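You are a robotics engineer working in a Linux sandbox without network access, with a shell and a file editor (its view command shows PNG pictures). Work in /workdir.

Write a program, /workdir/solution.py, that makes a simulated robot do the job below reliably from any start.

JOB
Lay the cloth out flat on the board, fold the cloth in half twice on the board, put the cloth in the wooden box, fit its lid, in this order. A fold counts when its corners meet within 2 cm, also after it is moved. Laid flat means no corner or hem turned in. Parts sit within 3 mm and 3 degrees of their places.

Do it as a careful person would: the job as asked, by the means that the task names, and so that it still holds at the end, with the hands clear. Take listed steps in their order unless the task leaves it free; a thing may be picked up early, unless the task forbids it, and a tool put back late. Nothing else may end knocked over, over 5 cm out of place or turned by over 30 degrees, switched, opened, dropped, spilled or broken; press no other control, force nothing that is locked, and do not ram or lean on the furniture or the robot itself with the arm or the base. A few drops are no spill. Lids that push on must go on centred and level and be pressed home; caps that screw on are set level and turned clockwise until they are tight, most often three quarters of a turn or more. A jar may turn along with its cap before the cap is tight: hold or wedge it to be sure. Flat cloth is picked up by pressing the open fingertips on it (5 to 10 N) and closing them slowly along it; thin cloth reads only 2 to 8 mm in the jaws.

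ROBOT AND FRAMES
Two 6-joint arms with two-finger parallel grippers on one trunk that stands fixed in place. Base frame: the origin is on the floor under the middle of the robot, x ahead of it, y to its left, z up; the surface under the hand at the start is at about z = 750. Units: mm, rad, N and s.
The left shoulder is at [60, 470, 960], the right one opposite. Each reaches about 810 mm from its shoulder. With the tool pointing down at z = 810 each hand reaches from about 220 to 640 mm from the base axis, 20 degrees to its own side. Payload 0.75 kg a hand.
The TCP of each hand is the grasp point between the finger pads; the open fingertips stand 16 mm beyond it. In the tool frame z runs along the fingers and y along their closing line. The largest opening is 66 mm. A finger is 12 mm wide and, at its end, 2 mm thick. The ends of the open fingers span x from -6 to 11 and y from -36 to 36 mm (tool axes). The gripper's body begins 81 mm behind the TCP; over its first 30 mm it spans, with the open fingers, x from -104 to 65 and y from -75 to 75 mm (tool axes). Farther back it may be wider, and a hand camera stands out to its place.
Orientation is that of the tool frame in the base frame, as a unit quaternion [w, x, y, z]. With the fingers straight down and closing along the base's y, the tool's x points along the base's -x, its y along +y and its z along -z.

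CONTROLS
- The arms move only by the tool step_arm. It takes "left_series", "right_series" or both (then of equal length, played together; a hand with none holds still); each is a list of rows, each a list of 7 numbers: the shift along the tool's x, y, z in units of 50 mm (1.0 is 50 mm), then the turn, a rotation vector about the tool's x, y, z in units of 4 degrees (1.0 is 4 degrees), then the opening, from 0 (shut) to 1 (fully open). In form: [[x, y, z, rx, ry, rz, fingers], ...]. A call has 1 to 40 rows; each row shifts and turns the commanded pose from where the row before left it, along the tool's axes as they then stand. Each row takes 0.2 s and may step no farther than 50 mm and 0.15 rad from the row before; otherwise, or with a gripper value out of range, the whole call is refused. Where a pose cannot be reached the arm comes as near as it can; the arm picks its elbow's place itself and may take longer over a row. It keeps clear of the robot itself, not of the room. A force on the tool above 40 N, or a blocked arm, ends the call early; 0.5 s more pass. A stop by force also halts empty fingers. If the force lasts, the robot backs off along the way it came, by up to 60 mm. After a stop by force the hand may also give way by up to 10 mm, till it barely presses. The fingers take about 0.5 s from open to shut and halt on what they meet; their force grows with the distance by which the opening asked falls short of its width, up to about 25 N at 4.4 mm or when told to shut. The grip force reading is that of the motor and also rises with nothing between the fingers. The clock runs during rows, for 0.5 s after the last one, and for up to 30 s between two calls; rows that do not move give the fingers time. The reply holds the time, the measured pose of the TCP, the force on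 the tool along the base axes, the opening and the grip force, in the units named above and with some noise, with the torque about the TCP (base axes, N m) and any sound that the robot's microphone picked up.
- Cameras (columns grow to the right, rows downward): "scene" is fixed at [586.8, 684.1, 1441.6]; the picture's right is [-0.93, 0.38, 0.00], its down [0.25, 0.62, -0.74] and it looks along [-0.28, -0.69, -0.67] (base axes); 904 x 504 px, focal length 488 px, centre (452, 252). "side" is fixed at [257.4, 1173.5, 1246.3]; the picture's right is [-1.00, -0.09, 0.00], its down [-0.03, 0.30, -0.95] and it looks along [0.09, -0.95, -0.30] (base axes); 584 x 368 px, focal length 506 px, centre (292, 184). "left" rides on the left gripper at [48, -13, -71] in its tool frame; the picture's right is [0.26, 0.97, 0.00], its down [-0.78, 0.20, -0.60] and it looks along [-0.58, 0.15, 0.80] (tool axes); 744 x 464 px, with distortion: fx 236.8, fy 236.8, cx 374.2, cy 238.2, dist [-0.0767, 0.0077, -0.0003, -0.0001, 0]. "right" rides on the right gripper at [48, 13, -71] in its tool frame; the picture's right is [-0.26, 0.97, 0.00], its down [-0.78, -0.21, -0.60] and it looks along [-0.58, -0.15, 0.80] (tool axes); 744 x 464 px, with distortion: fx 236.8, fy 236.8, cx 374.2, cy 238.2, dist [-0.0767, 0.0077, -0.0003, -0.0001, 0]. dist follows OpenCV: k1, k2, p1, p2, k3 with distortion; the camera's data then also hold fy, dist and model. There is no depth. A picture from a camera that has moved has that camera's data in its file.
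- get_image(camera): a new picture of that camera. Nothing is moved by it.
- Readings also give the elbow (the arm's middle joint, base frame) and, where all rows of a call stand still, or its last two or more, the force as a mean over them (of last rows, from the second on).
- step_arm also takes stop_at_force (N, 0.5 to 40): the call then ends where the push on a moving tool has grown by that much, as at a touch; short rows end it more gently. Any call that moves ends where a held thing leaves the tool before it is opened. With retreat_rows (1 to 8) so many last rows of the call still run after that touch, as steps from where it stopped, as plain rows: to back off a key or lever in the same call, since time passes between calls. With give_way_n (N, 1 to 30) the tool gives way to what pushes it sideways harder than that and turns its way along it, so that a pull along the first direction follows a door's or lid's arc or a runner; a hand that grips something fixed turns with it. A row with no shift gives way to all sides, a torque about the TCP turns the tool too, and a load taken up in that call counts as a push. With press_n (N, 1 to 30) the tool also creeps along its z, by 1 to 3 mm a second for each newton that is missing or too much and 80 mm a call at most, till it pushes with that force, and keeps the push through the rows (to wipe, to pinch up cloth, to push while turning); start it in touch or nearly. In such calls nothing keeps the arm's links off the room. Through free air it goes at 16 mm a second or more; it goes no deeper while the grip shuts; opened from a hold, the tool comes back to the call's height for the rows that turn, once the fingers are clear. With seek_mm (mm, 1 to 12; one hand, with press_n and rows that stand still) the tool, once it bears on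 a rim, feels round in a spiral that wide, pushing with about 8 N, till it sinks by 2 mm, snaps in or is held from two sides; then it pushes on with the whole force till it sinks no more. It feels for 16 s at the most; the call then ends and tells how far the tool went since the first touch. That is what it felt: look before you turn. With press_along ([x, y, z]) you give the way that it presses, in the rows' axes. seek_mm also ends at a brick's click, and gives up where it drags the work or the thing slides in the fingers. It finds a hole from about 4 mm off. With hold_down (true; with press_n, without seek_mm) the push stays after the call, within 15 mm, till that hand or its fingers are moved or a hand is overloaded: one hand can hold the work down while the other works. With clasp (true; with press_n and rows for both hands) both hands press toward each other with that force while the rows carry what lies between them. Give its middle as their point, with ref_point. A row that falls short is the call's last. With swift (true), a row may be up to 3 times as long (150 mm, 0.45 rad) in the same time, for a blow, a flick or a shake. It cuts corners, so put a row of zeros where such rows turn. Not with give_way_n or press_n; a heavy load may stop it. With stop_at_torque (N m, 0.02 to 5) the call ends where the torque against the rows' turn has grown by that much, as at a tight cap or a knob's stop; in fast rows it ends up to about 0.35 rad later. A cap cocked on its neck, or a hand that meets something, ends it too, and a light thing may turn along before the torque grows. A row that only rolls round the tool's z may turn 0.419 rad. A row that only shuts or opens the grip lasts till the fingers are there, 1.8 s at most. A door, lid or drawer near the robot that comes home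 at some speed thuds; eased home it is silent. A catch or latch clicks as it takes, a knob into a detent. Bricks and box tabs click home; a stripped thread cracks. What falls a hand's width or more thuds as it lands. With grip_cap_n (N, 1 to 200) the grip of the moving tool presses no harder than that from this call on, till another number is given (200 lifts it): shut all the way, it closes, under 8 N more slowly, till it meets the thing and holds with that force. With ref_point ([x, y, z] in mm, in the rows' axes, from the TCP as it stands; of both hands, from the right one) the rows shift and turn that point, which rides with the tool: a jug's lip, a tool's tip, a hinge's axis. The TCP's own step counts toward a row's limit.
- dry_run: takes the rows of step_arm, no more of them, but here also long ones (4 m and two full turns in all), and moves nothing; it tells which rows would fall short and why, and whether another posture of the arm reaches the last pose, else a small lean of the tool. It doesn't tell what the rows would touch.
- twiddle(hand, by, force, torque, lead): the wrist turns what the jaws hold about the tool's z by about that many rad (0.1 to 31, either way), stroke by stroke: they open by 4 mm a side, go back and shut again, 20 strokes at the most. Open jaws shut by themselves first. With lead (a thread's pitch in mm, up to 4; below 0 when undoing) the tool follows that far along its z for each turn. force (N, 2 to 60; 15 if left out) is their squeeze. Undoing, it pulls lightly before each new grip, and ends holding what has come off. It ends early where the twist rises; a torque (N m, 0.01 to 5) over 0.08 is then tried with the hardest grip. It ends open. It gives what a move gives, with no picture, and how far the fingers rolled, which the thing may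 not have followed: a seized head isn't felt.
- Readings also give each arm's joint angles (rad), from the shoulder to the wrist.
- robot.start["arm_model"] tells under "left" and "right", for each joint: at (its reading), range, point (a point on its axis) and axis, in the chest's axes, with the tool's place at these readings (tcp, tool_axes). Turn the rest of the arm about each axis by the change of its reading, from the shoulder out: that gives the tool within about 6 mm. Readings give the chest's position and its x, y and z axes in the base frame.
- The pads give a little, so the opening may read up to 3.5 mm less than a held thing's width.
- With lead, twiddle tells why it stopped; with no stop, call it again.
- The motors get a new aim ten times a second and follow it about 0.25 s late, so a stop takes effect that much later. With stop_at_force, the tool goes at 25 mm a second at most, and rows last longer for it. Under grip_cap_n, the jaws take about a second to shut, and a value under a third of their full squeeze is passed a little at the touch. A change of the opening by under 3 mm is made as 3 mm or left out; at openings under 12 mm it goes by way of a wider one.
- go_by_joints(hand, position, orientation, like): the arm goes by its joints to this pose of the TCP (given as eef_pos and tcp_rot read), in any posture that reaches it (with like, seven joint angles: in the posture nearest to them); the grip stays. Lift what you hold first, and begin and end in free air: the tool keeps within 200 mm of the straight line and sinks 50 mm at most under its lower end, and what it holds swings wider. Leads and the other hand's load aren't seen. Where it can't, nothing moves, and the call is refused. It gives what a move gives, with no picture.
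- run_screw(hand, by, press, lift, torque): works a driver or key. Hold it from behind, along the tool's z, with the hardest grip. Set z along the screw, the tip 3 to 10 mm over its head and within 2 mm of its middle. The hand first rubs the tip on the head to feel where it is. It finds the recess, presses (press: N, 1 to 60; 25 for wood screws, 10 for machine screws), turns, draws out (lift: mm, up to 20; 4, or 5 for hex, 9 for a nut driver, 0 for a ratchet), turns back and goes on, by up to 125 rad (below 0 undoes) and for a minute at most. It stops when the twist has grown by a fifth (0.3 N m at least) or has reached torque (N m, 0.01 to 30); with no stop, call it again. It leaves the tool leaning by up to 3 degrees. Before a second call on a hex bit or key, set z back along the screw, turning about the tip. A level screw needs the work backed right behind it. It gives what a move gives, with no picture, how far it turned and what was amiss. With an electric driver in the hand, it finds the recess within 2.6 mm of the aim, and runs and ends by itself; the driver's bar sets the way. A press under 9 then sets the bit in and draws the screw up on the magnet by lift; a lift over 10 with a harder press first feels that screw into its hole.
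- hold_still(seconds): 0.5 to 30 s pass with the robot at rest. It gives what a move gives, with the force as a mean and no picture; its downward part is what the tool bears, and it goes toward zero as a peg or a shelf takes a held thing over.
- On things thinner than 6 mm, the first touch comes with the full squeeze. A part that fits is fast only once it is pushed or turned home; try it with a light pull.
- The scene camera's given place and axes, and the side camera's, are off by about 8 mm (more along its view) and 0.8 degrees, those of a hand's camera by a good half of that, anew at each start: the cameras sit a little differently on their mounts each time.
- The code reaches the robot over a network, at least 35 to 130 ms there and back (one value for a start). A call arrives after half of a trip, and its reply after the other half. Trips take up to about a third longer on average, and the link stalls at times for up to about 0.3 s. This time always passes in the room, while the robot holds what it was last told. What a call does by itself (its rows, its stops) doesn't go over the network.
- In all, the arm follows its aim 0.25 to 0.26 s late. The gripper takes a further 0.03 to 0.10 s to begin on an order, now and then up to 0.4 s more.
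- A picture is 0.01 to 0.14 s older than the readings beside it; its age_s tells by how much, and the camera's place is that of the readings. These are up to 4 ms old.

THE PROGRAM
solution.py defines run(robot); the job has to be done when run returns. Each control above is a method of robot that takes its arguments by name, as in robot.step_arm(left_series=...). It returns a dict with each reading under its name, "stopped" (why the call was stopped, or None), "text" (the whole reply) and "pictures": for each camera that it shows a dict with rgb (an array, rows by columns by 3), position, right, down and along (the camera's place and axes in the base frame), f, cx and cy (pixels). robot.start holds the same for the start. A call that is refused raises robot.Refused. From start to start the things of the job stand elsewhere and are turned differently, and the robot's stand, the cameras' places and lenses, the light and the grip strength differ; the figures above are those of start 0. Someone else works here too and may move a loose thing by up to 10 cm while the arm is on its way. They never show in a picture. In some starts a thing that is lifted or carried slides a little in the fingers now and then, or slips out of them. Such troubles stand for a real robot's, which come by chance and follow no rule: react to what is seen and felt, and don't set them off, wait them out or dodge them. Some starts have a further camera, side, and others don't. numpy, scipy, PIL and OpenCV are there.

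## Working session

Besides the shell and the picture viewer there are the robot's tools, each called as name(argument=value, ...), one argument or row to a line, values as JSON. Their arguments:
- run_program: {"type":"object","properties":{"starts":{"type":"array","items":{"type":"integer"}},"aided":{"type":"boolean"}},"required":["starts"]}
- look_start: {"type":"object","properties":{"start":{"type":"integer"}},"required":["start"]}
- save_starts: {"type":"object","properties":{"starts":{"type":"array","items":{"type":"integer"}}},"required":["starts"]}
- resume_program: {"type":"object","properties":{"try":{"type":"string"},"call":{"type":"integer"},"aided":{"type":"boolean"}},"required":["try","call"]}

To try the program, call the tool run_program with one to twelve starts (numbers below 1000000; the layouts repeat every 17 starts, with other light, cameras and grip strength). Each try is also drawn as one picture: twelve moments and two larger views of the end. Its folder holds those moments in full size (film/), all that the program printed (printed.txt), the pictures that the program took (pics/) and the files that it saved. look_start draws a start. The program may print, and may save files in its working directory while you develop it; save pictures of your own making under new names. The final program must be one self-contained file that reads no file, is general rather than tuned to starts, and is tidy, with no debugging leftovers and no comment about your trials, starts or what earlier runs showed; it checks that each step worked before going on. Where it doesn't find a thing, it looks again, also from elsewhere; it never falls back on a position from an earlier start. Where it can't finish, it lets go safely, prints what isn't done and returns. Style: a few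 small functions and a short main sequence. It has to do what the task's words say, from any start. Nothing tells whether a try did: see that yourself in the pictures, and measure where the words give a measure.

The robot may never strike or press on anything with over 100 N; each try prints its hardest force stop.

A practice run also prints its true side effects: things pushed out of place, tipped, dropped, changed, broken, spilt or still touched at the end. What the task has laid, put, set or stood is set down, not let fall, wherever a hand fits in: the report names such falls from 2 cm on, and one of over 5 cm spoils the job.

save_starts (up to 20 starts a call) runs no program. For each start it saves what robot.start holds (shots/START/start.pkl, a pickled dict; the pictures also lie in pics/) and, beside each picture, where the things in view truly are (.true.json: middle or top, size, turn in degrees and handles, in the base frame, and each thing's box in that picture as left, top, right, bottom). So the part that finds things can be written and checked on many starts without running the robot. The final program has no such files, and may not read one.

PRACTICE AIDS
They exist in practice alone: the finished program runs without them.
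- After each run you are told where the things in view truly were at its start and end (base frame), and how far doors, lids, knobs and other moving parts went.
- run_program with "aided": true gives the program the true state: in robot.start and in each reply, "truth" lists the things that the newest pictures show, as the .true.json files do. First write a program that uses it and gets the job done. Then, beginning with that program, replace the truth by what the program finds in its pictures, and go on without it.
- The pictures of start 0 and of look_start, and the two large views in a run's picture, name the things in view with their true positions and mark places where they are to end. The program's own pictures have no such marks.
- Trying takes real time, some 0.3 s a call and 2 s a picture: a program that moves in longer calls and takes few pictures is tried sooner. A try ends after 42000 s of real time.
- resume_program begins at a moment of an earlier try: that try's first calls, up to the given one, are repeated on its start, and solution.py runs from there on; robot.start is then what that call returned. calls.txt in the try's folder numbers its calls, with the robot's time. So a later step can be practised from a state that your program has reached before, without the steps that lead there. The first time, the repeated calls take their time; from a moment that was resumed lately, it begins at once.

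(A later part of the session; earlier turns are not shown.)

```bash
cd /workdir && cat src/g_fold.py src/h_box.py src/i_main.py
```

```text
# ---------------------------------------------------------------- folding

def take_edge(rig, cloth, out, bite, insets, lean, opening, force):
    """Pinch both ends of the far (out 1) or the near (out -1) edge, a finger of each hand beside the cloth."""
    way, across, _ = turn(UP * cloth.frame(rig.board.yaw)[1]).T
    holds = {}
    for arm, inset in zip(rig.arms, insets):
        side = across * arm.side
        tip = cloth.corner(way * out, side) - way * out * bite - side * inset
        holds[arm] = arm.level_step(tip, bearing(-side), opening, least=lean)
    if not all(holds.values()):
        raise Trouble("the edge of the cloth is out of reach")
    pinch(rig, holds, force)
    rig.robot.both('pinched')
    return holds, way, across


def lower_corners(rig, holds, way, insets):
    """The hands' poses at the near corners of the cloth's lower half, as their cameras see them."""
    ends = {}
    for (arm, hold), inset in zip(holds.items(), insets):
        side = np.cross(UP, way) * arm.side
        part = Cloth([rig.look(arm)], arm.goal.tip - way * 130, rig.board, 100)
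        if part.share < .015:
            raise Trouble("the lower half of the cloth is not in view")
        ends[arm] = Step(part.corner(-way, side) - side * inset, hold.rot)
    rig.robot.say('lower', [end.tip for end in ends.values()])
    return ends


def first_fold(rig, cloth):
    """Hang the cloth by its near edge, lay its lower half down and bring the edge back over that."""
    holds, way, across = take_edge(rig, cloth, -1, 14, (14, 14), 9, .66, 8)
    span = length(rig.left.goal.tip - rig.right.goal.tip)
    middle = {arm: Step(work_place(rig) + across * arm.side * span / 2, hold.rot) for arm, hold in holds.items()}
    rig.carry(shifted(holds, UP * 120), shifted(middle, UP * 324 - way * 160))
    rig.carry(*(shifted(middle, way * ahead + UP * up) for ahead, up in (
        (-145, 284), (-60, 250), (20, 200), (90, 140), (150, 75), (110, 85), (60, 92), (10, 78))), speed=130)
    ends = lower_corners(rig, holds, way, (14, 14))
    rig.carry(*(shifted(ends, way * short + UP * up) for short, up in ((46, 40), (27, 20), (24, 10))), speed=60)
    rig.robot.both('laid')
    rig.grip(holds, 1.0)
    rig.carry(shifted(ends, way * 24 + UP * 70))


def slide_strip(rig, cloth, goal):
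    """Press on both ends of the folded cloth and slide it to goal, with the fold on the left."""
    middle, yaw, sizes = cloth.frame(rig.board.yaw)
    yaw += QUARTER * (sizes[0] > sizes[1])

    goal = goal + (goal - middle) * min(18 / length(goal - middle), 1)

    def ends(centre, yaw, up):
        return {arm: Step(centre + turn(UP * yaw) @ [0, arm.side * 112, up], pointing(yaw + facing, lean * DEG))
                for arm, facing, lean in zip(rig.arms, (-QUARTER, 0), (5, 20))}

    rig.move({arm: [arm.step_to(*step[:2], 1.0)] for arm, step in ends(middle, yaw, 110).items()})
    rig.carry(ends(middle, yaw, 16), speed=130)
    rig.press(ends(middle, yaw, 0), 6, [1.0] * 10)
    rig.carry(*(ends(mix(middle, goal, min(share * 2.5, 1)), mix(yaw, rig.board.yaw + QUARTER, share), 2)
                for share in (.2, .4, .6, .8, 1)), speed=60, press_n=6)


def crease(rig, cloth):
    """Press the first fold flat, so that its two layers keep together."""
    way, across, _ = turn(UP * cloth.frame(rig.board.yaw)[1]).T
    near, far = (cloth.corner(way * out, across) - across * 6 for out in (-1, 1))
    rig.park([rig.right])
    rig.move({rig.left: [rig.left.step_to(mix(near, far, share) + UP * up, pointing(bearing(-across), 15 * DEG), 1.0)
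                         for share in (.135, .237, .446, .554, .763, .865) for up in (45, 15, -9, -9, 45)]}, 150)


def second_fold(rig, cloth):
    """Carry the far end of the strip over to its near end, and smooth the corners down."""
    holds, way, _ = take_edge(rig, cloth, 1, 16, (20, 14), 30, .72, 12)
    rig.carry(*(shifted(holds, UP * up - way * back) for back, up in ((30, 35), (72, 75), (127, 90), (165, 80))),
              speed=120)
    ends = lower_corners(rig, holds, way, (23, 14))
    rig.carry(shifted(ends, way * 94 + UP * 65), shifted(ends, way * 52 + UP * 28), speed=120)
    rig.robot.both('laid')
    rig.grip(holds, 1.0)
    rig.carry(shifted(ends, way * 52 + UP * 70))
    rig.robot.both('open')
    rig.grip(holds, .1)
    rig.carry(*(shifted(ends, way * short + UP * up) for short, up in (
        (75, 70), (75, 13), (30, 11), (-12, 8), (-12, 35), (10, 35), (10, 14))), speed=60)
    rig.robot.both('stroked')
    rig.press(holds, 6, [.1] * 8)


# ---------------------------------------------------------------- box and lid

def spot_wood(view, board):
    """The rough places of the box and of the lid, which is the one with a dark knob."""
    def free(points):
        return np.all([off_centre(square, points) > size / 2 for square, size in zip(squares, (BOARD, BOX))], 0)

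    def knob(square):
        red = view.colours(view.pixels(ground(square.centre + UP * 20, 0, 40, 2)))[..., 0]
        return ndimage.black_tophat(ndimage.uniform_filter(red, 5), 25)[10:-10, 10:-10].max() / np.median(red)

    squares = [board]
    for _ in range(2):
        squares.append(find_square(view, place_on(board, 40, -380, LID_HEIGHT - BOARD_HEIGHT), 380, BOX, free)[1])
    box, lid = sorted(squares[1:], key=knob)
    return Square(box.centre + UP * (BOX_HEIGHT - LID_HEIGHT), box.yaw), lid


def fit_slab(views, rough, height, spread, least):
    """The top of the box or the lid, fitted to at least so many points of its outline in these views."""
    def square(x):
        return Square(rough.centre + x[:3] * (spread, spread, 2), wrap(rough.yaw, QUARTER) + x[3] * 5 * DEG)

    x, agreeing = fit_outlines(lambda x: [(view, *slab_outline(square(x), BOX, height, view.place)) for view in views],
                               4, (45, 25, 10, 4))
    SAY('fit', x.round(1), agreeing, square(x).centre, round(square(x).yaw / DEG, 1))
    if agreeing < least:
        raise Trouble("the box or its lid is not where it was seen")
    return square(x)


def measure(rig, rough, height):
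    """Look down at the box or the lid with the hand turned three ways. Gives its top."""
    arm, views = rig.right, []
    for yaw in (60, 0, -60):
        rig.move({arm: [rig.rise(arm), arm.step_to(rough.centre, pointing(yaw * DEG), 1.0, 230), Step()]})
        views.append(rig.look(arm))
    return fit_slab(views, rough, height, 25, 70)


def find_box_and_lid(rig):
    """Spot both with the scene camera, or else with the hand's, and measure them from nearby."""
    rig.park(rig.arms)
    for left in (None, -380, -480, -280):
        if left:
            rig.move({rig.right: [rig.right.step_to(place_on(rig.board, 40, left), pointing(QUARTER), 1.0, 380)]})
        box, lid = spot_wood(rig.look(rig.right) if left else rig.scene(), rig.board)
        try:
            return measure(rig, box, BOX_HEIGHT), measure(rig, lid, LID_PLATE)
        except Trouble as trouble:
            print(trouble)
    raise Trouble("the box and its lid are not in view")


def stow(rig, cloth, box):
    """Hang the folded cloth by its four corners and lay it into the box. Gives the box."""
    arm, yaw = rig.right, cloth.frame(rig.board.yaw)[1] + QUARTER / 2
    holds = {arm: arm.level_step(cloth.outer_corners(rig.board.yaw)[2] + heading(yaw) * 25, yaw, 1.0)}
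    pinch(rig, holds, 6)
    rig.robot.both('pinched')
    rig.carry(shifted(holds, heading(yaw) * 20 + UP * 100), shifted(holds, heading(yaw) * 100 + UP * 250), speed=100)

    def above_floor(across, up):
        tip = place_on(box, across, across, up - BOX_DEPTH)
        return {arm: Step(tip, turn(UP * wrap(box.yaw + QUARTER / 2 - yaw)) @ holds[arm].rot)}

    rig.carry(above_floor(70, 255), speed=150)
    box = fit_slab([rig.look(arm), rig.scene()], box, BOX_HEIGHT, 25, 15)
    rig.carry(*(above_floor(*point) for point in ((40, 190), (-10, 115), (-60, 40), (-62, 16))), speed=80)
    rig.robot.both('in')
    rig.grip(holds, .4)
    rig.carry(above_floor(-62, 80))
    return box


def put_lid_on(rig, box, lid):
    """Take the lid by its knob, see how it sits in the hand, and press it into the box. Gives its rise."""
    arm, outward = rig.right, bearing(lid.centre - rig.right.shoulder)
    hold = arm.level_step(lid.centre, outward + wrap(lid.yaw + QUARTER / 2 - outward, QUARTER), 1.0, 40)
    if not hold:
        raise Trouble("the lid is out of reach")
    rig.move({arm: [arm.step_to(hold.tip + UP * up, hold.rot, 1.0) for up in (130, 60)]})
    if length(fit_slab([rig.look(arm)], lid, LID_PLATE, 25, 8).centre - lid.centre) > 7:
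        raise Trouble("the lid has moved")
    rig.carry({arm: Step(hold.tip + UP * 9, hold.rot)}, speed=100)
    rig.press({arm: hold}, 3, [1.0] * 6 + [.8, .6, .5, .42, .34, 0.0, 0.0], grip_cap_n=200)
    rig.robot.both('gripped')
    if abs(arm.width - KNOB) > 4:
        raise Trouble("the fingers missed the knob")
    gripped = arm.goal.tip
    rig.carry({arm: Step(hold.tip + UP * 90, hold.rot)}, speed=100)
    tip, rot = arm.pose()
    held = fit_slab([rig.look(arm)], Square(lid.centre + tip - gripped, lid.yaw), LID_PLATE, 3, 0)
    swing = turn(UP * wrap(box.yaw - held.yaw, QUARTER))
    home = {arm: Step(box.centre + UP * LID_PLATE + swing @ (tip - held.centre), swing @ rot)}
    rig.carry(shifted(home, UP * 55), speed=120)
    rig.carry(shifted(home, UP * 14), speed=60)
    rig.press(home, 15, [0.0] * 5, seek_mm=6)
    rig.robot.both(('sought', arm.goal.tip - home[arm].tip, arm.goal.tip[2] - gripped[2]))
    rise = arm.goal.tip[2] - gripped[2]
    rig.grip(home, 1.0)
    return rise


# ---------------------------------------------------------------- the job

def check_fold(rig, place, sizes):
    """Look at the folded cloth and make sure that it has these sizes."""
    cloth = find_cloth(rig, place)
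    SAY('check', cloth.frame(rig.board.yaw)[0][:2].round(), cloth.frame(rig.board.yaw)[2].round(), round(cloth.share, 2))
    if abs(cloth.frame(rig.board.yaw)[2] - sizes).max() > 25:
        raise Trouble("the fold is not true")
    return cloth


def fold_twice(rig, cloth):
    """Fold the flat cloth to a strip, turn that to point away from the robot and fold it again."""
    first_fold(rig, cloth)
    cloth = check_fold(rig, work_place(rig), (CLOTH / 2, CLOTH))
    place = work_place(rig, 38, 115) - X * 18
    for _ in range(3):
        slide_strip(rig, cloth, place)
        cloth = check_fold(rig, place, (CLOTH, CLOTH / 2))
        if length(cloth.frame(0)[0] - place) < 15:
            break
    crease(rig, cloth)
    second_fold(rig, check_fold(rig, place, (CLOTH, CLOTH / 2)))
    return check_fold(rig, place - X * 65, (CLOTH / 2, CLOTH / 2))


def pack_cloth(rig):
    for _ in range(2):
        with recovering(rig):
            cloth = fold_twice(rig, spread(rig))
            return stow(rig, cloth, find_box_and_lid(rig)[0])
    raise Trouble("the cloth could not be folded and put away")


def close_box(rig):
    for _ in range(2):
        with recovering(rig):
            box, lid = find_box_and_lid(rig)
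            rise = put_lid_on(rig, box, lid)
            return measure(rig, Square(box.centre + UP * LID_PLATE, box.yaw), BOX_HEIGHT + LID_PLATE)
    raise Trouble("the lid is not on")


def main(rig):
    calibrate(rig)
    pack_cloth(rig)
    close_box(rig)
    rig.park(rig.arms)
```

```bash
cd /workdir && cat dev/spy.py dev/e20.py mk.py dev/off.py lg pp pr; cat tmp/v1.py tmp/v2.py tmp/v3.py tmp/v4.py
```

```text
import pickle, time, sys
np.set_printoptions(precision=1, suppress=True, linewidth=220)
class Spy:
    """dev wrapper: logs each call"""
    def __init__(s,robot):
        s.r=robot; s.Refused=robot.Refused; s.start=dict(robot.start); s.T={}; s.n=CALL0; s.t0=time.time(); s.rig=None; s.log=open('log.txt','w'); s.pk=open('views.pkl','wb'); s.t=0; s.marks={}
        s.start['pictures']=dict(s.start.get('pictures',{})); s.note(s.start)
        for h in ('left','right'):
            if h not in s.start['pictures']: s.start['pictures'][h]=s.get_image(camera=h)['pictures'][h]
    def note(s,r):
        for t in r.get('truth',[]): s.T[t['name']]=t
    def where(s):
        f=sys._getframe(2); o=[]
        while f and f.f_code.co_name!='run':
            if f.f_code.co_name not in('move','picture','<listcomp>','<dictcomp>','call','main','pack_cloth','fold_twice','close_box'): o.append(f.f_code.co_name)
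            f=f.f_back
        return '/'.join(o[::-1])
    def cloth(s):
        t=s.T.get('cloth'); return f"{np.array(t['own_corners']).astype(int).tolist()} open={t['lies_open']} top={t['top_z']}" if t else ''
    def corners(s): return np.array(s.T['cloth']['own_corners'])
    def state(s):
        g=s.rig; return dict(err={a.name:a.error.tolist() for a in (g.left,g.right)},mount={a.name:[m.tolist() for m in a.mount] for a in (g.left,g.right)},scene=g.scene_error.tolist(),board=g.board and [g.board.centre.tolist(),float(g.board.yaw)],arms=[a.name for a in g.arms])
    def get_image(s,camera):
        r=s.r.get_image(camera=camera); s.n+=1; s.note(r); w=s.where(); print(s.n,'pic',camera,w,file=s.log,flush=True)
        if s.rig and s.rig.board:
            p=dict(r['pictures'][camera]); p['rgb']=cv2.imencode('.jpg',p['rgb'],[1,97,cv2.IMWRITE_JPEG_SAMPLING_FACTOR,cv2.IMWRITE_JPEG_SAMPLING_FACTOR_444])[1]
            pickle.dump(dict(n=s.n,cam=camera,where=w,pic=p,q={a.name:a.joints for a in (s.rig.left,s.rig.right)},w={a.name:a.width for a in (s.rig.left,s.rig.right)},T=dict(s.T),state=s.state()),s.pk); s.pk.flush()
        return r
    def __getattr__(s,name):
        def call(**k):
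            r=getattr(s.r,name)(**k); s.n+=1; s.note(r); s.t=r.get('time_s',s.t); o=f"{s.n} {name if name!='step_arm' else ''} {s.where()} t={s.t} {r.get('stopped') or ''}"
            for a in (s.rig.left,s.rig.right):
                if (a.name+'_series' in k or k.get('hand')==a.name) and name!='dry_run':
                    a.read(r); o+=f"\n     {a.name[0]} {a.pose()[0]} e={a.pose()[0]-a.goal.tip} F={r[a.name+'_force']} w={a.width} g={a.squeeze}"
            x=[l for l in r.get('text','').split('\n') if l.strip() and not l.startswith(('left_','right_','time_s','chest','truth','stopped','left joints','right joints','stops so'))]
            if x: o+='\n     TEXT '+' | '.join(x)[:300]
            d=s.gap()
            if d<45: o+=f'\n     NEAR {d:.0f}'
            c=s.cloth()
            if c!=s.marks.get('c'): o+='\n     cloth '+c; s.marks['c']=c
            for x in r:
                if 'sound' in x or 'heard' in x: o+=f'\n     {x} {r[x]}'
            print(o,file=s.log,flush=True); return r
        return call
    def gap(s):
        P=[]
        for a in (s.rig.left,s.rig.right):
            t,R=a.pose(); w=t-R[:,2]*HAND; e=a.shoulder+turn(UP*a.joints[0])@turn(Y*a.joints[1])@UPPER_ARM
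            P.append(np.vstack([t+Arm.BODY@R.T,np.linspace(t,w,6),np.linspace(w,e,8)]))
        return length(P[0][:,None]-P[1]).min()
    def both(s,tag):
        A=[a for a in s.rig.arms if a.pose()[0][1]<500]
        for a in A: s.rig.look(a)
        s.rig.scene(); s.say(tag,[(a.width,a.pose()[0].round()) for a in A])
    def say(s,*a):
        print(f'#{s.n} t={s.t} real={time.time()-s.t0:.0f}',*a,s.cloth(),flush=True); print('##',*a,file=s.log,flush=True)
def attach(spy,rig):
    spy.rig=rig; globals()["SAY"]=spy.say
    if STATE and spy.start['time_s']>0:
        for a in (rig.left,rig.right):
            a.error=np.array(STATE['err'][a.name]); a.mount=tuple(np.array(m) for m in STATE['mount'][a.name]); a.goal=Step(*a.pose()); a.opening=0.0 if a.squeeze>2 else min(1.,a.width/66)
        rig.scene_error=np.array(STATE['scene']); rig.board=Square(np.array(STATE['board'][0]),STATE['board'][1]); rig.arms=[a for a in rig.arms if a.name in STATE['arms']]
    return rig
def run(robot):
    spy=Spy(robot); rig=attach(spy,Rig(spy))
    try: main(rig)
    except Exception: import traceback; spy.say(traceback.format_exc()[-700:])
    print(' '*3000)
#!/usr/bin/env python3
"""mk.py exp.py [try call]: src/*.py + spy + exp -> solution.py (state of the calibration taken from that try)"""
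import sys,glob,pickle,py_compile,os
os.chdir('/workdir')
def views(d):
    f=open(f'/workdir/runs/{d}/views.pkl','rb')
    while True:
        try: yield pickle.load(f)
        except EOFError: return
if __name__=='__main__':
    st=next(views(sys.argv[2]))['state'] if len(sys.argv)>2 else None
    open('solution.py','w').write(''.join(open(f).read() for f in sorted(glob.glob('src/*.py')))+f'\nSTATE={st!r}\nCALL0={sys.argv[3] if st else 0}\n'+open('dev/spy.py').read()+''.join(open(f).read() for f in sys.argv[1].split('+')))
    py_compile.compile('solution.py',doraise=True); os.system('date')
"""offline helpers: load src + rebuild views"""
import sys,glob,pickle; sys.path.insert(0,'/workdir')
import mk
from mont import mont
exec(''.join(open(f).read() for f in sorted(glob.glob('/workdir/src/*.py'))))
np.set_printoptions(precision=1,suppress=True,linewidth=200)
def arm_of(v,name):
    a=Arm.__new__(Arm); a.name=name; a.side=1 if name=='left' else -1; a.shoulder=np.array([60.,470*a.side,960]); s=v['state']
    a.error=np.array(s['err'][name]); a.mount=tuple(np.array(m) for m in s['mount'][name]); a.joints=v['q'][name]; a.width=v['w'][name]; return a
def pic_of(v):
    p=dict(v['pic']); p['rgb']=cv2.imdecode(p['rgb'],1); return developed(p)
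def view_of(v):
    p=pic_of(v)
    if v['cam']=='scene':
        e=np.array(v['state']['scene']); return View(p,p['position']+e[:3],turn(e[3:])@camera_axes(p))
    return arm_of(v,v['cam']).view(p)
def board_of(v): b=v['state']['board']; return Square(np.array(b[0]),b[1])
def corners_of(v):
    T=v['T']; return np.array(T['cloth']['own_corners'])+board_of(v).centre-np.array(T['board']['top'])
def bgr(c): return np.ascontiguousarray(np.clip(c,0,255).astype(np.uint8)[...,::-1])
def tiles(ims,cols,labels=None,k=1,out='/workdir/tmp/a.png'):
    ims=[cv2.resize(i,None,fx=k,fy=k,interpolation=cv2.INTER_AREA if k<1 else cv2.INTER_LINEAR) for i in ims]
    if labels:
        for i,l in zip(ims,labels): cv2.putText(i,str(l),(3,14),0,.45,(0,255,255),1,cv2.LINE_AA)
    while len(ims)%cols: ims.append(ims[0]*0)
    cv2.imwrite(out,np.vstack([np.hstack(ims[i:i+cols]) for i in range(0,len(ims),cols)]))
def top(v,half=190,pitch=.8,cen=None,mark=True):
    V=view_of(v); c=corners_of(v); B=board_of(v)
    if cen is None: cen=np.array(v['T']['cloth']['centre'])+B.centre-v['T']['board']['top']; cen[2]=B.centre[2]+2
    im=bgr(V.colours(V.pixels(ground(cen,0,half,pitch))))
    for i,p in enumerate(c):
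        q=((p-cen)[:2]+half)/pitch
        if mark: cv2.circle(im,(int(q[1]),int(q[0])),2,(255,0,0),-1); cv2.putText(im,str(i),(int(q[1])+3,int(q[0])-3),0,.4,(0,200,0),1)
    return im
def show(C,v,half=220,p=1.2):
    B=board_of(v); cen=C.cells.mean(0); im=top(v,half,p,cen); f=lambda x:tuple(int(k) for k in (((x-cen)[:2]+half)/p)[::-1])
    for x in C.points[C.mask&~ndimage.binary_erosion(C.mask)]: cv2.circle(im,f(x),0,(0,255,0),-1)
    for c in C.corners()[:7]: cv2.line(im,f(c.place),f(c.place+heading(c.inward)*25),(0,0,255),1); cv2.putText(im,f'{c.score:.2f}'[1:],f(c.place+heading(c.inward)*25),0,.45,(0,0,0),2)
    return im
def surveys(d):
    V=[v for v in mk.views(d) if v['where'].endswith('survey/look')]
    return list(zip(V[0::2],V[1::2]))
def cloth_of(P): return Cloth([view_of(v) for v in P],np.array(P[0]['T']['cloth']['centre']),board_of(P[0]))
#!/bin/bash
# lg dir from to [c]: compact log
awk -v a=$2 -v b=$3 '/^[0-9]/{n=$1} n>=a&&n<=b' runs/$1/log.txt | ( [ -z "$4" ] && grep -v '^ *cloth' || cat ) | sed -e 's/  */ /g' -e 's/lag=\[[^]]*\] //' -e 's/\[ /[/g'
#!/bin/bash
sed -e 's/ real=[0-9]*//; s/array//g; s/  */ /g; s/, /,/g; s/\.0\([],)]\)/\1/g; s/\.\([],]\)/\1/g; s/ open=/ o/; s/ top=/ ^/' runs/$1/printed.txt | cut -c1-${2:-230} | grep -v '^ *$'
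#!/bin/bash
# pr run starts...: printed output without the cloth's corners
r=$1; shift; for s in "$@"; do echo "== $s"; sed -e 's/ \[\[[-0-9, ]*\], \[[-0-9, ]*\], \[[-0-9, ]*\], \[[-0-9, ]*\]\] open=/ o/' -e 's/ real=[0-9]*//' -e 's/ top=.*//' -e 's/, /,/g' -e 's/  */ /g' runs/${r}_start$s/printed.txt | grep -v '^ *$'; done
exec(open('/workdir/dev/off.py').read())
ims=[];L=[]
for s in sys.argv[2:]:
    for P in surveys(f'{sys.argv[1]}_start{s}'):
        C=cloth_of(P); ims.append(show(C,P[0],200,1.25)); L.append(f"{s} #{P[1]['n']} {C.share:.2f} {'' if C.whole else 'part'}")
tiles(ims,6,L)
"""v2.py dir [from to]: crops of scene pictures round the cloth + top views of the surveys"""
exec(open('/workdir/dev/off.py').read())
ims=[];L=[]; a,b=(int(sys.argv[2]),int(sys.argv[3])) if len(sys.argv)>2 else (0,1e9)
for d in sys.argv[1].split(','):
  for v in mk.views(d):
    if not a<=v['n']<=b or v['cam']=='left': continue
    if v['cam']=='scene':
        V=view_of(v); c=V.pixels(np.array(v['T']['cloth']['centre'])+UP*25); im=cv2.resize(bgr(cv2.getRectSubPix(pic_of(v)['rgb'],(200,200),tuple(c))),(380,380),interpolation=cv2.INTER_CUBIC)
    elif 'survey' not in v['where']: continue
    else: im=cv2.resize(top(v,190,1),(380,380))
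    ims.append(im); L.append(f"{d[9:]} #{v['n']}")
tiles(ims,7,L,.74)
"""v3.py dir from to: hand pictures cropped round the fingers, scene crops; one row a camera"""
exec(open('/workdir/dev/off.py').read())
V=[v for v in mk.views(sys.argv[1]) if int(sys.argv[2])<=v['n']<=int(sys.argv[3])]; R=[]
for cam in ('left','right','scene'):
    r=[]
    for v in V:
        if v['cam']!=cam: continue
        if cam=='scene': c=view_of(v).pixels(np.array(v['T']['cloth']['centre'])+UP*15); im=cv2.getRectSubPix(pic_of(v)['rgb'],(210,170),tuple(c))
        elif 'survey' in v['where']: im=top(v,185,1)[35:335,:,::-1]
        else: im=pic_of(v)['rgb'][20:380,152:596]
        im=cv2.resize(bgr(im),(370,300),interpolation=cv2.INTER_CUBIC); cv2.putText(im,f"{cam} {v['n']}",(3,14),0,.45,(0,255,255),1); r.append(im)
    if r: R.append(r)
n=max(map(len,R)); tiles([i for r in R for i in r+[r[0]*0]*(n-len(r))],n)
a=cv2.imread('/workdir/tmp/a.png'); k=min(1,2000/a.shape[1]); cv2.imwrite('/workdir/tmp/'+(sys.argv[4] if len(sys.argv)>4 else 'a')+'.png',cv2.resize(a,None,fx=k,fy=k,interpolation=cv2.INTER_AREA))
"""v4.py dir from to cams: whole pictures"""
exec(open('/workdir/dev/off.py').read())
V=[v for d in sys.argv[1].split(',') for v in mk.views(d) if int(sys.argv[2])<=v['n']<=int(sys.argv[3]) and v['cam'] in sys.argv[4]]
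def im(v):
    if v['cam']!='scene': return pic_of(v)['rgb']
    return cv2.resize(cv2.getRectSubPix(pic_of(v)['rgb'],(298,186),tuple(view_of(v).pixels(place_on(board_of(v),0,-220,20)))),(744,464),interpolation=cv2.INTER_CUBIC)
tiles([bgr(im(v)) for v in V],4,[f"{v['cam']} {v['n']}" for v in V],.66)
```

```bash
cd /workdir && ./pp runs/044_start2 | head -80; ls runs/044_start2; du -sh runs; df -h . | tail -1; nproc
```

```text
calls.txt
film
film.png
log.txt
pics
printed.txt
solution.py
views.pkl
1.9G	runs
/dev/vda        252G  3.7G   78G   5% /
2sed: can't read runs/runs/044_start2/printed.txt: No such file or directory
```

```bash
cd /workdir && ./pp 044_start2 | head -60; python tmp/v1.py 044 2
```

```text
#27 t=31.4 flat? 0.17 [202. 65. 172. 122] 17.3 460 [0.55,0.29,0.27,0.27,0.22] [[405,417,734],[342,364,741],[535,308,734],[442,409,734]] o0.22 ^821.0
#41 t=74.2 flat? 0.56 [340. 125. 353. 130] 35.4 335 [0.73,0.67,0.51,0.42,0.27] [[297,100,740],[309,306,734],[364,146,745],[351,-88,742]] o0.56 ^772.0
#61 t=121.4 TROUBLE [2.7,36.1] [[297,102,740],[330,305,733],[364,149,743],[354,-84,742]] o0.52 ^773.0
the fingers did not catch the cloth
#69 t=129.0 flat? 0.55 [332. 53. 359. 135] 22.9 333 [0.75,0.56,0.4,0.34,0.32] [[297,101,740],[298,304,734],[363,149,744],[354,-84,742]] o0.55 ^770.0
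#89 t=178.4 TROUBLE [2.7,36.1] [[299,102,740],[317,304,733],[363,153,744],[369,-74,741]] o0.51 ^772.0
the fingers did not catch the cloth
#94 t=183.4 flat? 0.54 [360. 61. 357. 119] 38.5 337 [0.77,0.73,0.41,0.28,0.27] [[299,102,740],[286,304,734],[363,153,744],[369,-74,741]] o0.54 ^770.0
#114 t=226.3 span 306 297 [11.4,1.9] [1,0.55] 0 [[399,-13,822],[414,160,1041],[422,-35,888],[393,-236,1036]] o0.18 ^1077.0
#124 t=248.5 flat? 0.51 [267. 278. 174. 219] 39.6 238 [0.89,0.62,0.28,0.28,0.21] [[470,-15,740],[242,159,740],[399,-37,740],[321,-193,747]] o0.51 ^777.0
#132 t=268.2 span 244 240 [2.3,1.9] [0.55,0.55] 0 [[413,76,890],[421,142,951],[399,-105,865],[463,-114,982]] o0.15 ^1074.0
#141 t=278.8 TROUBLE [2.3,2.3] [[670,82,927],[651,133,986],[646,-99,886],[690,-121,996]] o0.16 ^1103.0
a hand fell short
#156 t=297.2 TROUBLE [66.1,65.7] [[675,110,735],[633,173,754],[664,-67,734],[673,-162,734]] o0.27 ^789.0
stopped in row 13 (left hand): the arm was blocked; the commanded pose is now the measured one
#163 t=306.3 TROUBLE [66.1,65.7] [[675,110,735],[633,173,754],[664,-67,734],[673,-162,734]] o0.27 ^789.0
stopped in row 11 (left hand): the arm was blocked; the commanded pose is now the measured one
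#166 t=309.1 Traceback (most recent call last):
 File "solution.py",line 1090,in run
 try: main(rig)
 ~~~~^^^^^
 File "solution.py",line 1019,in main
 pack_cloth(rig)
 ~~~~~~~~~~^^^^^
 File "solution.py",line 1005,in pack_cloth
 raise Trouble("the cloth could not be folded and put away")
<run_path>.Trouble: the cloth could not be folded and put away
 [[675,110,735],[633,173,754],[664,-67,734],[673,-162,734]] o0.27 ^789.0
```

View /workdir/tmp/a.png

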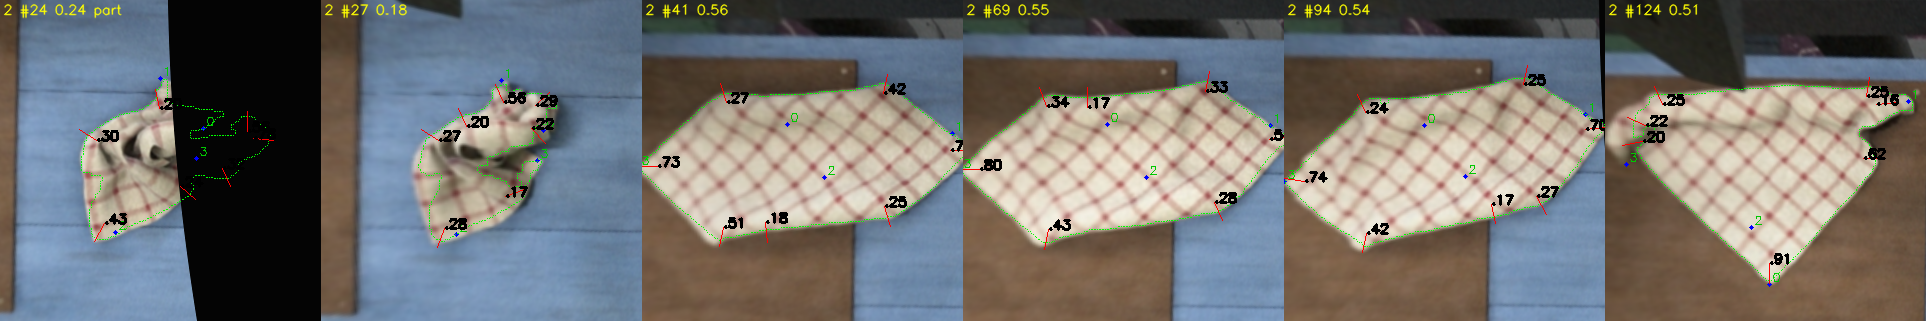

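```bash
cd /workdir && ls runs | sed 's/_start/ /' | awk '{a[$1]=a[$1]" "$2} END{for(k in a) print k":"a[k]}' | sort | tr '\n' ';'; echo; ./lg 044_start2 42 61; ./lg 044_start2 132 150
```

```text
002: 0;003: 0;005: 0;006: 0;007: 0 10 14 5;008: 0 1 11 13 16 2 3 5 6 7 8 9;009: 0;010: 0;011: 0;012: 0;013: 0;014: 0;015: 0 1 11 13 16 2 3 5 6 7 8 9;016: 0 1 11 13 16 2 3 5 6 7 8 9;017: 2;018: 2;019: 2;020: 2;021: 2;022: 2;023: 2;024: 2;025: 2;026: 2;027: 2;028: 2;029: 2;030: 0 1 2 3 5;031: 2;032: 2;033: 2;034: 2;035: 2;036: 2;037: 2;038: 2;039: 2;040: 2;041: 2;042: 2;043: 2;044: 2;
42 spread/stretch_out/pinch t=78.7 
 l [332.1 291.8 852.3] e=[2.1 -1.2 3.6] F=[1.2, 0.1, 2.9] w=35.7 g=0.0
 r [311.9 -12.3 850. ] e=[0.8 1.8 1.2] F=[1.3, 2.0, 2.7] w=36.1 g=0.0
43 spread/stretch_out/pinch t=80.9 
 l [332.4 291.3 747. ] e=[2.4 -1.7 1.2] F=[2.5, -0.5, 2.9] w=35.7 g=0.1
 r [311.3 -13.6 746.5] e=[0.2 0.5 0.8] F=[-1.2, -2.7, 2.1] w=36.1 g=0.0
44 spread/stretch_out/pinch/press t=83.1 
 l [333.1 291. 732.8] e=[3.1 -2. -13. ] F=[-1.0, 2.7, 19.6] w=36.5 g=1.5
 r [312.4 -12.1 739.7] e=[1.3 2. -6.1] F=[-4.1, -6.3, 9.6] w=36.5 g=0.4
45 spread/stretch_out/pinch/press t=91.3 
 l [331.5 290.3 732.7] e=[-1.6 -0.7 -0.1] F=[-1.9, 0.8, 11.6] w=2.7 g=22.6
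 r [311.6 -10.3 739.9] e=[-0.8 1.8 0.2] F=[-2.3, -2.1, 9.8] w=0.0 g=8.6
46 spread/stretch_out/pinch/press t=92.5 
 l [332.3 289.8 733. ] e=[0.8 -0.5 0.3] F=[-1.2, 0.1, 9.0] w=2.7 g=23.5
 r [311.6 -10.3 739.9] e=[0. 0. 0.] F=[-1.6, -2.5, 9.4] w=0.0 g=8.1
47 spread/stretch_out/pinch/press t=93.7 
 l [332.3 289.8 733. ] e=[0. 0. 0.] F=[-1.7, -0.3, 10.0] w=2.7 g=22.2
 r [311.6 -10.3 739.9] e=[0. 0. 0.] F=[-2.4, -2.3, 10.1] w=0.0 g=8.8
48 go_by_joints spread/stretch_out/pinch/anchor t=94.5 
 r [311.6 -10.3 739.9] e=[0. 0. 0.] F=[0.9, 2.1, 0.9] w=0.0 g=8.2
49 spread/stretch_out/pinch t=95.9 
 r [313.7 -9.1 773.5] e=[2.2 1.2 3.6] F=[-0.4, 0.4, -5.4] w=36.1 g=0.0
50 spread/stretch_out/pinch t=97.7 
 r [310.3 -14.9 746.3] e=[-0.8 -0.8 0.5] F=[-2.4, -2.5, 2.8] w=36.1 g=0.1
51 spread/stretch_out/pinch/press t=100.0 
 r [311.2 -13.5 739.5] e=[0.1 0.6 -6.3] F=[-3.2, -5.2, 11.0] w=36.1 g=0.7
52 spread/stretch_out/pinch/press t=102.6 
 r [311.1 -10.5 739.4] e=[-0.1 3. -0.1] F=[0.7, -0.1, 8.9] w=0.0 g=13.0
53 go_by_joints spread/stretch_out/pinch/anchor t=103.4 
 r [311.6 -10.3 740.4] e=[0.5 0.2 1. ] F=[1.0, 3.6, 2.1] w=0.0 g=13.1
54 spread/stretch_out/pinch t=104.8 
 r [312.6 -8.2 774. ] e=[1.6 2.3 4.6] F=[-0.9, 0.4, -4.6] w=36.1 g=0.0
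55 spread/stretch_out/pinch t=106.6 
 r [310. -15.8 745.8] e=[-1.1 -1.7 0. ] F=[-2.1, -3.3, 2.3] w=36.1 g=0.0
56 spread/stretch_out/pinch/press t=108.8 
 r [311.5 -13.2 739.7] e=[0.4 1. -6.1] F=[-2.9, -5.7, 10.1] w=35.7 g=0.0
57 spread/stretch_out/pinch/press t=116.8 
 r [316. -12.4 739.3] e=[4.5 0.8 -0.3] F=[-1.4, -2.5, 10.1] w=0.0 g=8.7
58 spread/stretch_out/pinch/press t=118.0 
 r [316. -12.4 739.3] e=[0. 0. 0.] F=[-2.0, -2.4, 9.2] w=0.0 g=9.6
59 spread/stretch_out/pinch/press t=119.2 
 r [316. -12.4 739.3] e=[0. 0. 0.] F=[-0.7, -2.7, 9.5] w=0.0 g=9.0
60 go_by_joints spread/stretch_out/pinch/anchor t=120.0 
 r [316. -12.4 739.3] e=[0. 0. 0.] F=[2.3, 4.5, 1.0] w=0.0 g=9.2
61 spread/stretch_out/pinch t=121.4 
 r [318.7 -12.7 772.3] e=[2.7 -0.4 2.9] F=[0.6, 0.2, -5.1] w=36.1 g=0.0
## TROUBLE [2.7, 36.1]
132 spread/stretch_out/press t=268.2 
 l [413.1 119.9 1052.2] e=[0.9 6.6 -4.5] F=[6.8, -6.4, 5.3] w=2.3 g=21.4
 r [408. -126.3 1052.4] e=[0.4 -5.3 -4.4] F=[7.3, 7.2, 4.9] w=1.9 g=28.4
## span 244 240 [2.3, 1.9] [0.55, 0.55] 0
133 go_by_joints spread/stretch_out/lay_down/carry/anchor t=269.1 
 l [413.9 120.1 1052.2] e=[0.8 0.2 -0. ] F=[1.2, -1.3, -0.5] w=2.3 g=21.5
134 go_by_joints spread/stretch_out/lay_down/carry/anchor t=269.8 
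 r [409.1 -127.4 1051.5] e=[1. -1.1 -0.9] F=[5.1, 4.5, 3.6] w=1.9 g=27.6
135 spread/stretch_out/lay_down/carry t=272.8 
 l [574.7 113.4 1070.7] e=[-73.6 1.7 -3.8] F=[0.5, -0.5, 0.6] w=2.3 g=21.5
 r [586.6 -129.6 1070.6] e=[-57.1 -1.2 -3.9] F=[-5.4, -3.0, -3.1] w=1.9 g=28.1
 TEXT left hand out of reach, approached as far as the arm can: row 9 (row 9: the arm is stretched; short by 19.0 mm and 0.07 rad)
136 go_by_joints spread/stretch_out/lay_down/carry/anchor t=273.7 
 l [575.7 112.7 1061.4] e=[1. -0.7 -9.3] F=[0.2, -0.1, -4.0] w=2.3 g=21.9
137 go_by_joints spread/stretch_out/lay_down/carry/anchor t=274.5 
 r [586.7 -130.6 1069.2] e=[0.1 -0.9 -1.4] F=[-0.7, -1.1, -2.4] w=1.9 g=27.9
138 spread/stretch_out/lay_down/carry t=275.9 
 l [646.1 113.1 1090.5] e=[-2.2 1.4 16. ] F=[7.4, -4.4, 6.5] w=2.3 g=22.0
 r [642.5 -130. 1072.5] e=[-1.2 -1.5 -1.9] F=[15.7, 8.5, 4.7] w=2.3 g=27.8
139 go_by_joints spread/stretch_out/lay_down/carry/anchor t=277.0 
 l [644.4 115.1 1100.4] e=[-1.8 2. 9.9] F=[5.8, -3.2, 5.8] w=2.3 g=21.8
140 go_by_joints spread/stretch_out/lay_down/carry/anchor t=277.8 
 r [643. -130.3 1073.3] e=[0.5 -0.3 0.8] F=[2.7, 2.5, 0.0] w=2.3 g=27.5
141 spread/stretch_out/lay_down/carry t=278.8 
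 l [647.5 112. 1090.3] e=[-0.9 0.3 15.8] F=[7.0, -5.2, 6.8] w=2.3 g=21.6
 r [643.2 -128.6 1073.5] e=[-0.5 -0.2 -1. ] F=[-13.5, -7.0, -6.3] w=2.3 g=27.8
## TROUBLE [2.3, 2.3]
142 go_by_joints spread/__exit__/recovering/let_go/carry/anchor t=280.0 
 l [645.5 113.6 1100. ] e=[-2. 1.6 9.7] F=[7.5, -4.5, 7.0] w=2.3 g=21.7
143 go_by_joints spread/__exit__/recovering/let_go/carry/anchor t=280.8 
 r [643.2 -128.6 1075.4] e=[-0. 0. 1.8] F=[-10.3, -5.4, -5.3] w=2.3 g=27.7
144 spread/__exit__/recovering/let_go/carry t=281.8 
 l [641.4 106.3 1099.4] e=[229.3 -10.2 334.3] F=[5.4, -3.5, 3.3] w=2.3 g=21.4
 r [625.4 -124.2 1058.1] e=[217.6 -0.1 309.8] F=[16.4, 8.3, 4.8] w=2.3 g=28.3
 TEXT left hand out of reach, approached as far as the arm can: row 2 (row 2: joint 3 at its end (1 is at the shoulder); short by 9.0 mm and 0.0 rad)
145 go_by_joints spread/__exit__/recovering/let_go/carry/anchor t=283.0 
 l [639.2 107.8 1108.7] e=[-2.2 1.5 9.3] F=[7.5, -4.6, 7.0] w=2.3 g=21.4
146 go_by_joints spread/__exit__/recovering/let_go/carry/anchor t=283.8 
 r [625.9 -124.7 1055.9] e=[0.5 -0.4 -2.3] F=[5.7, 4.0, 1.2] w=2.3 g=27.8
147 spread/__exit__/recovering/let_go/carry t=284.9 
 l [638.2 101.3 1103. ] e=[226.2 -15.2 337.8] F=[5.8, -3.1, 3.9] w=2.3 g=21.4
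 r [611.4 -124.6 1045.6] e=[203.6 -0.5 297.2] F=[14.7, 8.1, 3.6] w=2.3 g=27.9
 TEXT left hand out of reach, approached as far as the arm can: row 2 (row 2: joint 3 at its end (1 is at the shoulder); short by 9.0 mm and 0.0 rad)
148 go_by_joints spread/__exit__/recovering/let_go/carry/anchor t=286.0 
 l [640.4 100. 1093. ] e=[2.2 -1.3 -10. ] F=[-1.4, 0.1, -5.5] w=2.3 g=21.8
149 go_by_joints spread/__exit__/recovering/let_go/carry/anchor t=286.8 
 r [611.6 -125.3 1045.1] e=[0.2 -0.7 -0.4] F=[-1.4, -0.5, -0.7] w=2.3 g=28.1
150 spread/__exit__/recovering/let_go/carry t=287.9 
 l [633.9 96.8 1104.6] e=[221.9 -19.7 339.5] F=[7.1, -4.5, 6.4] w=2.3 g=21.8
 r [603.7 -126.4 1041.8] e=[195.9 -2.3 293.5] F=[13.3, 7.7, 2.9] w=2.3 g=28.3
 TEXT left hand out of reach, approached as far as the arm can: row 2 (row 2: joint 3 at its end (1 is at the shoulder); short by 9.0 mm and 0.0 rad)
```

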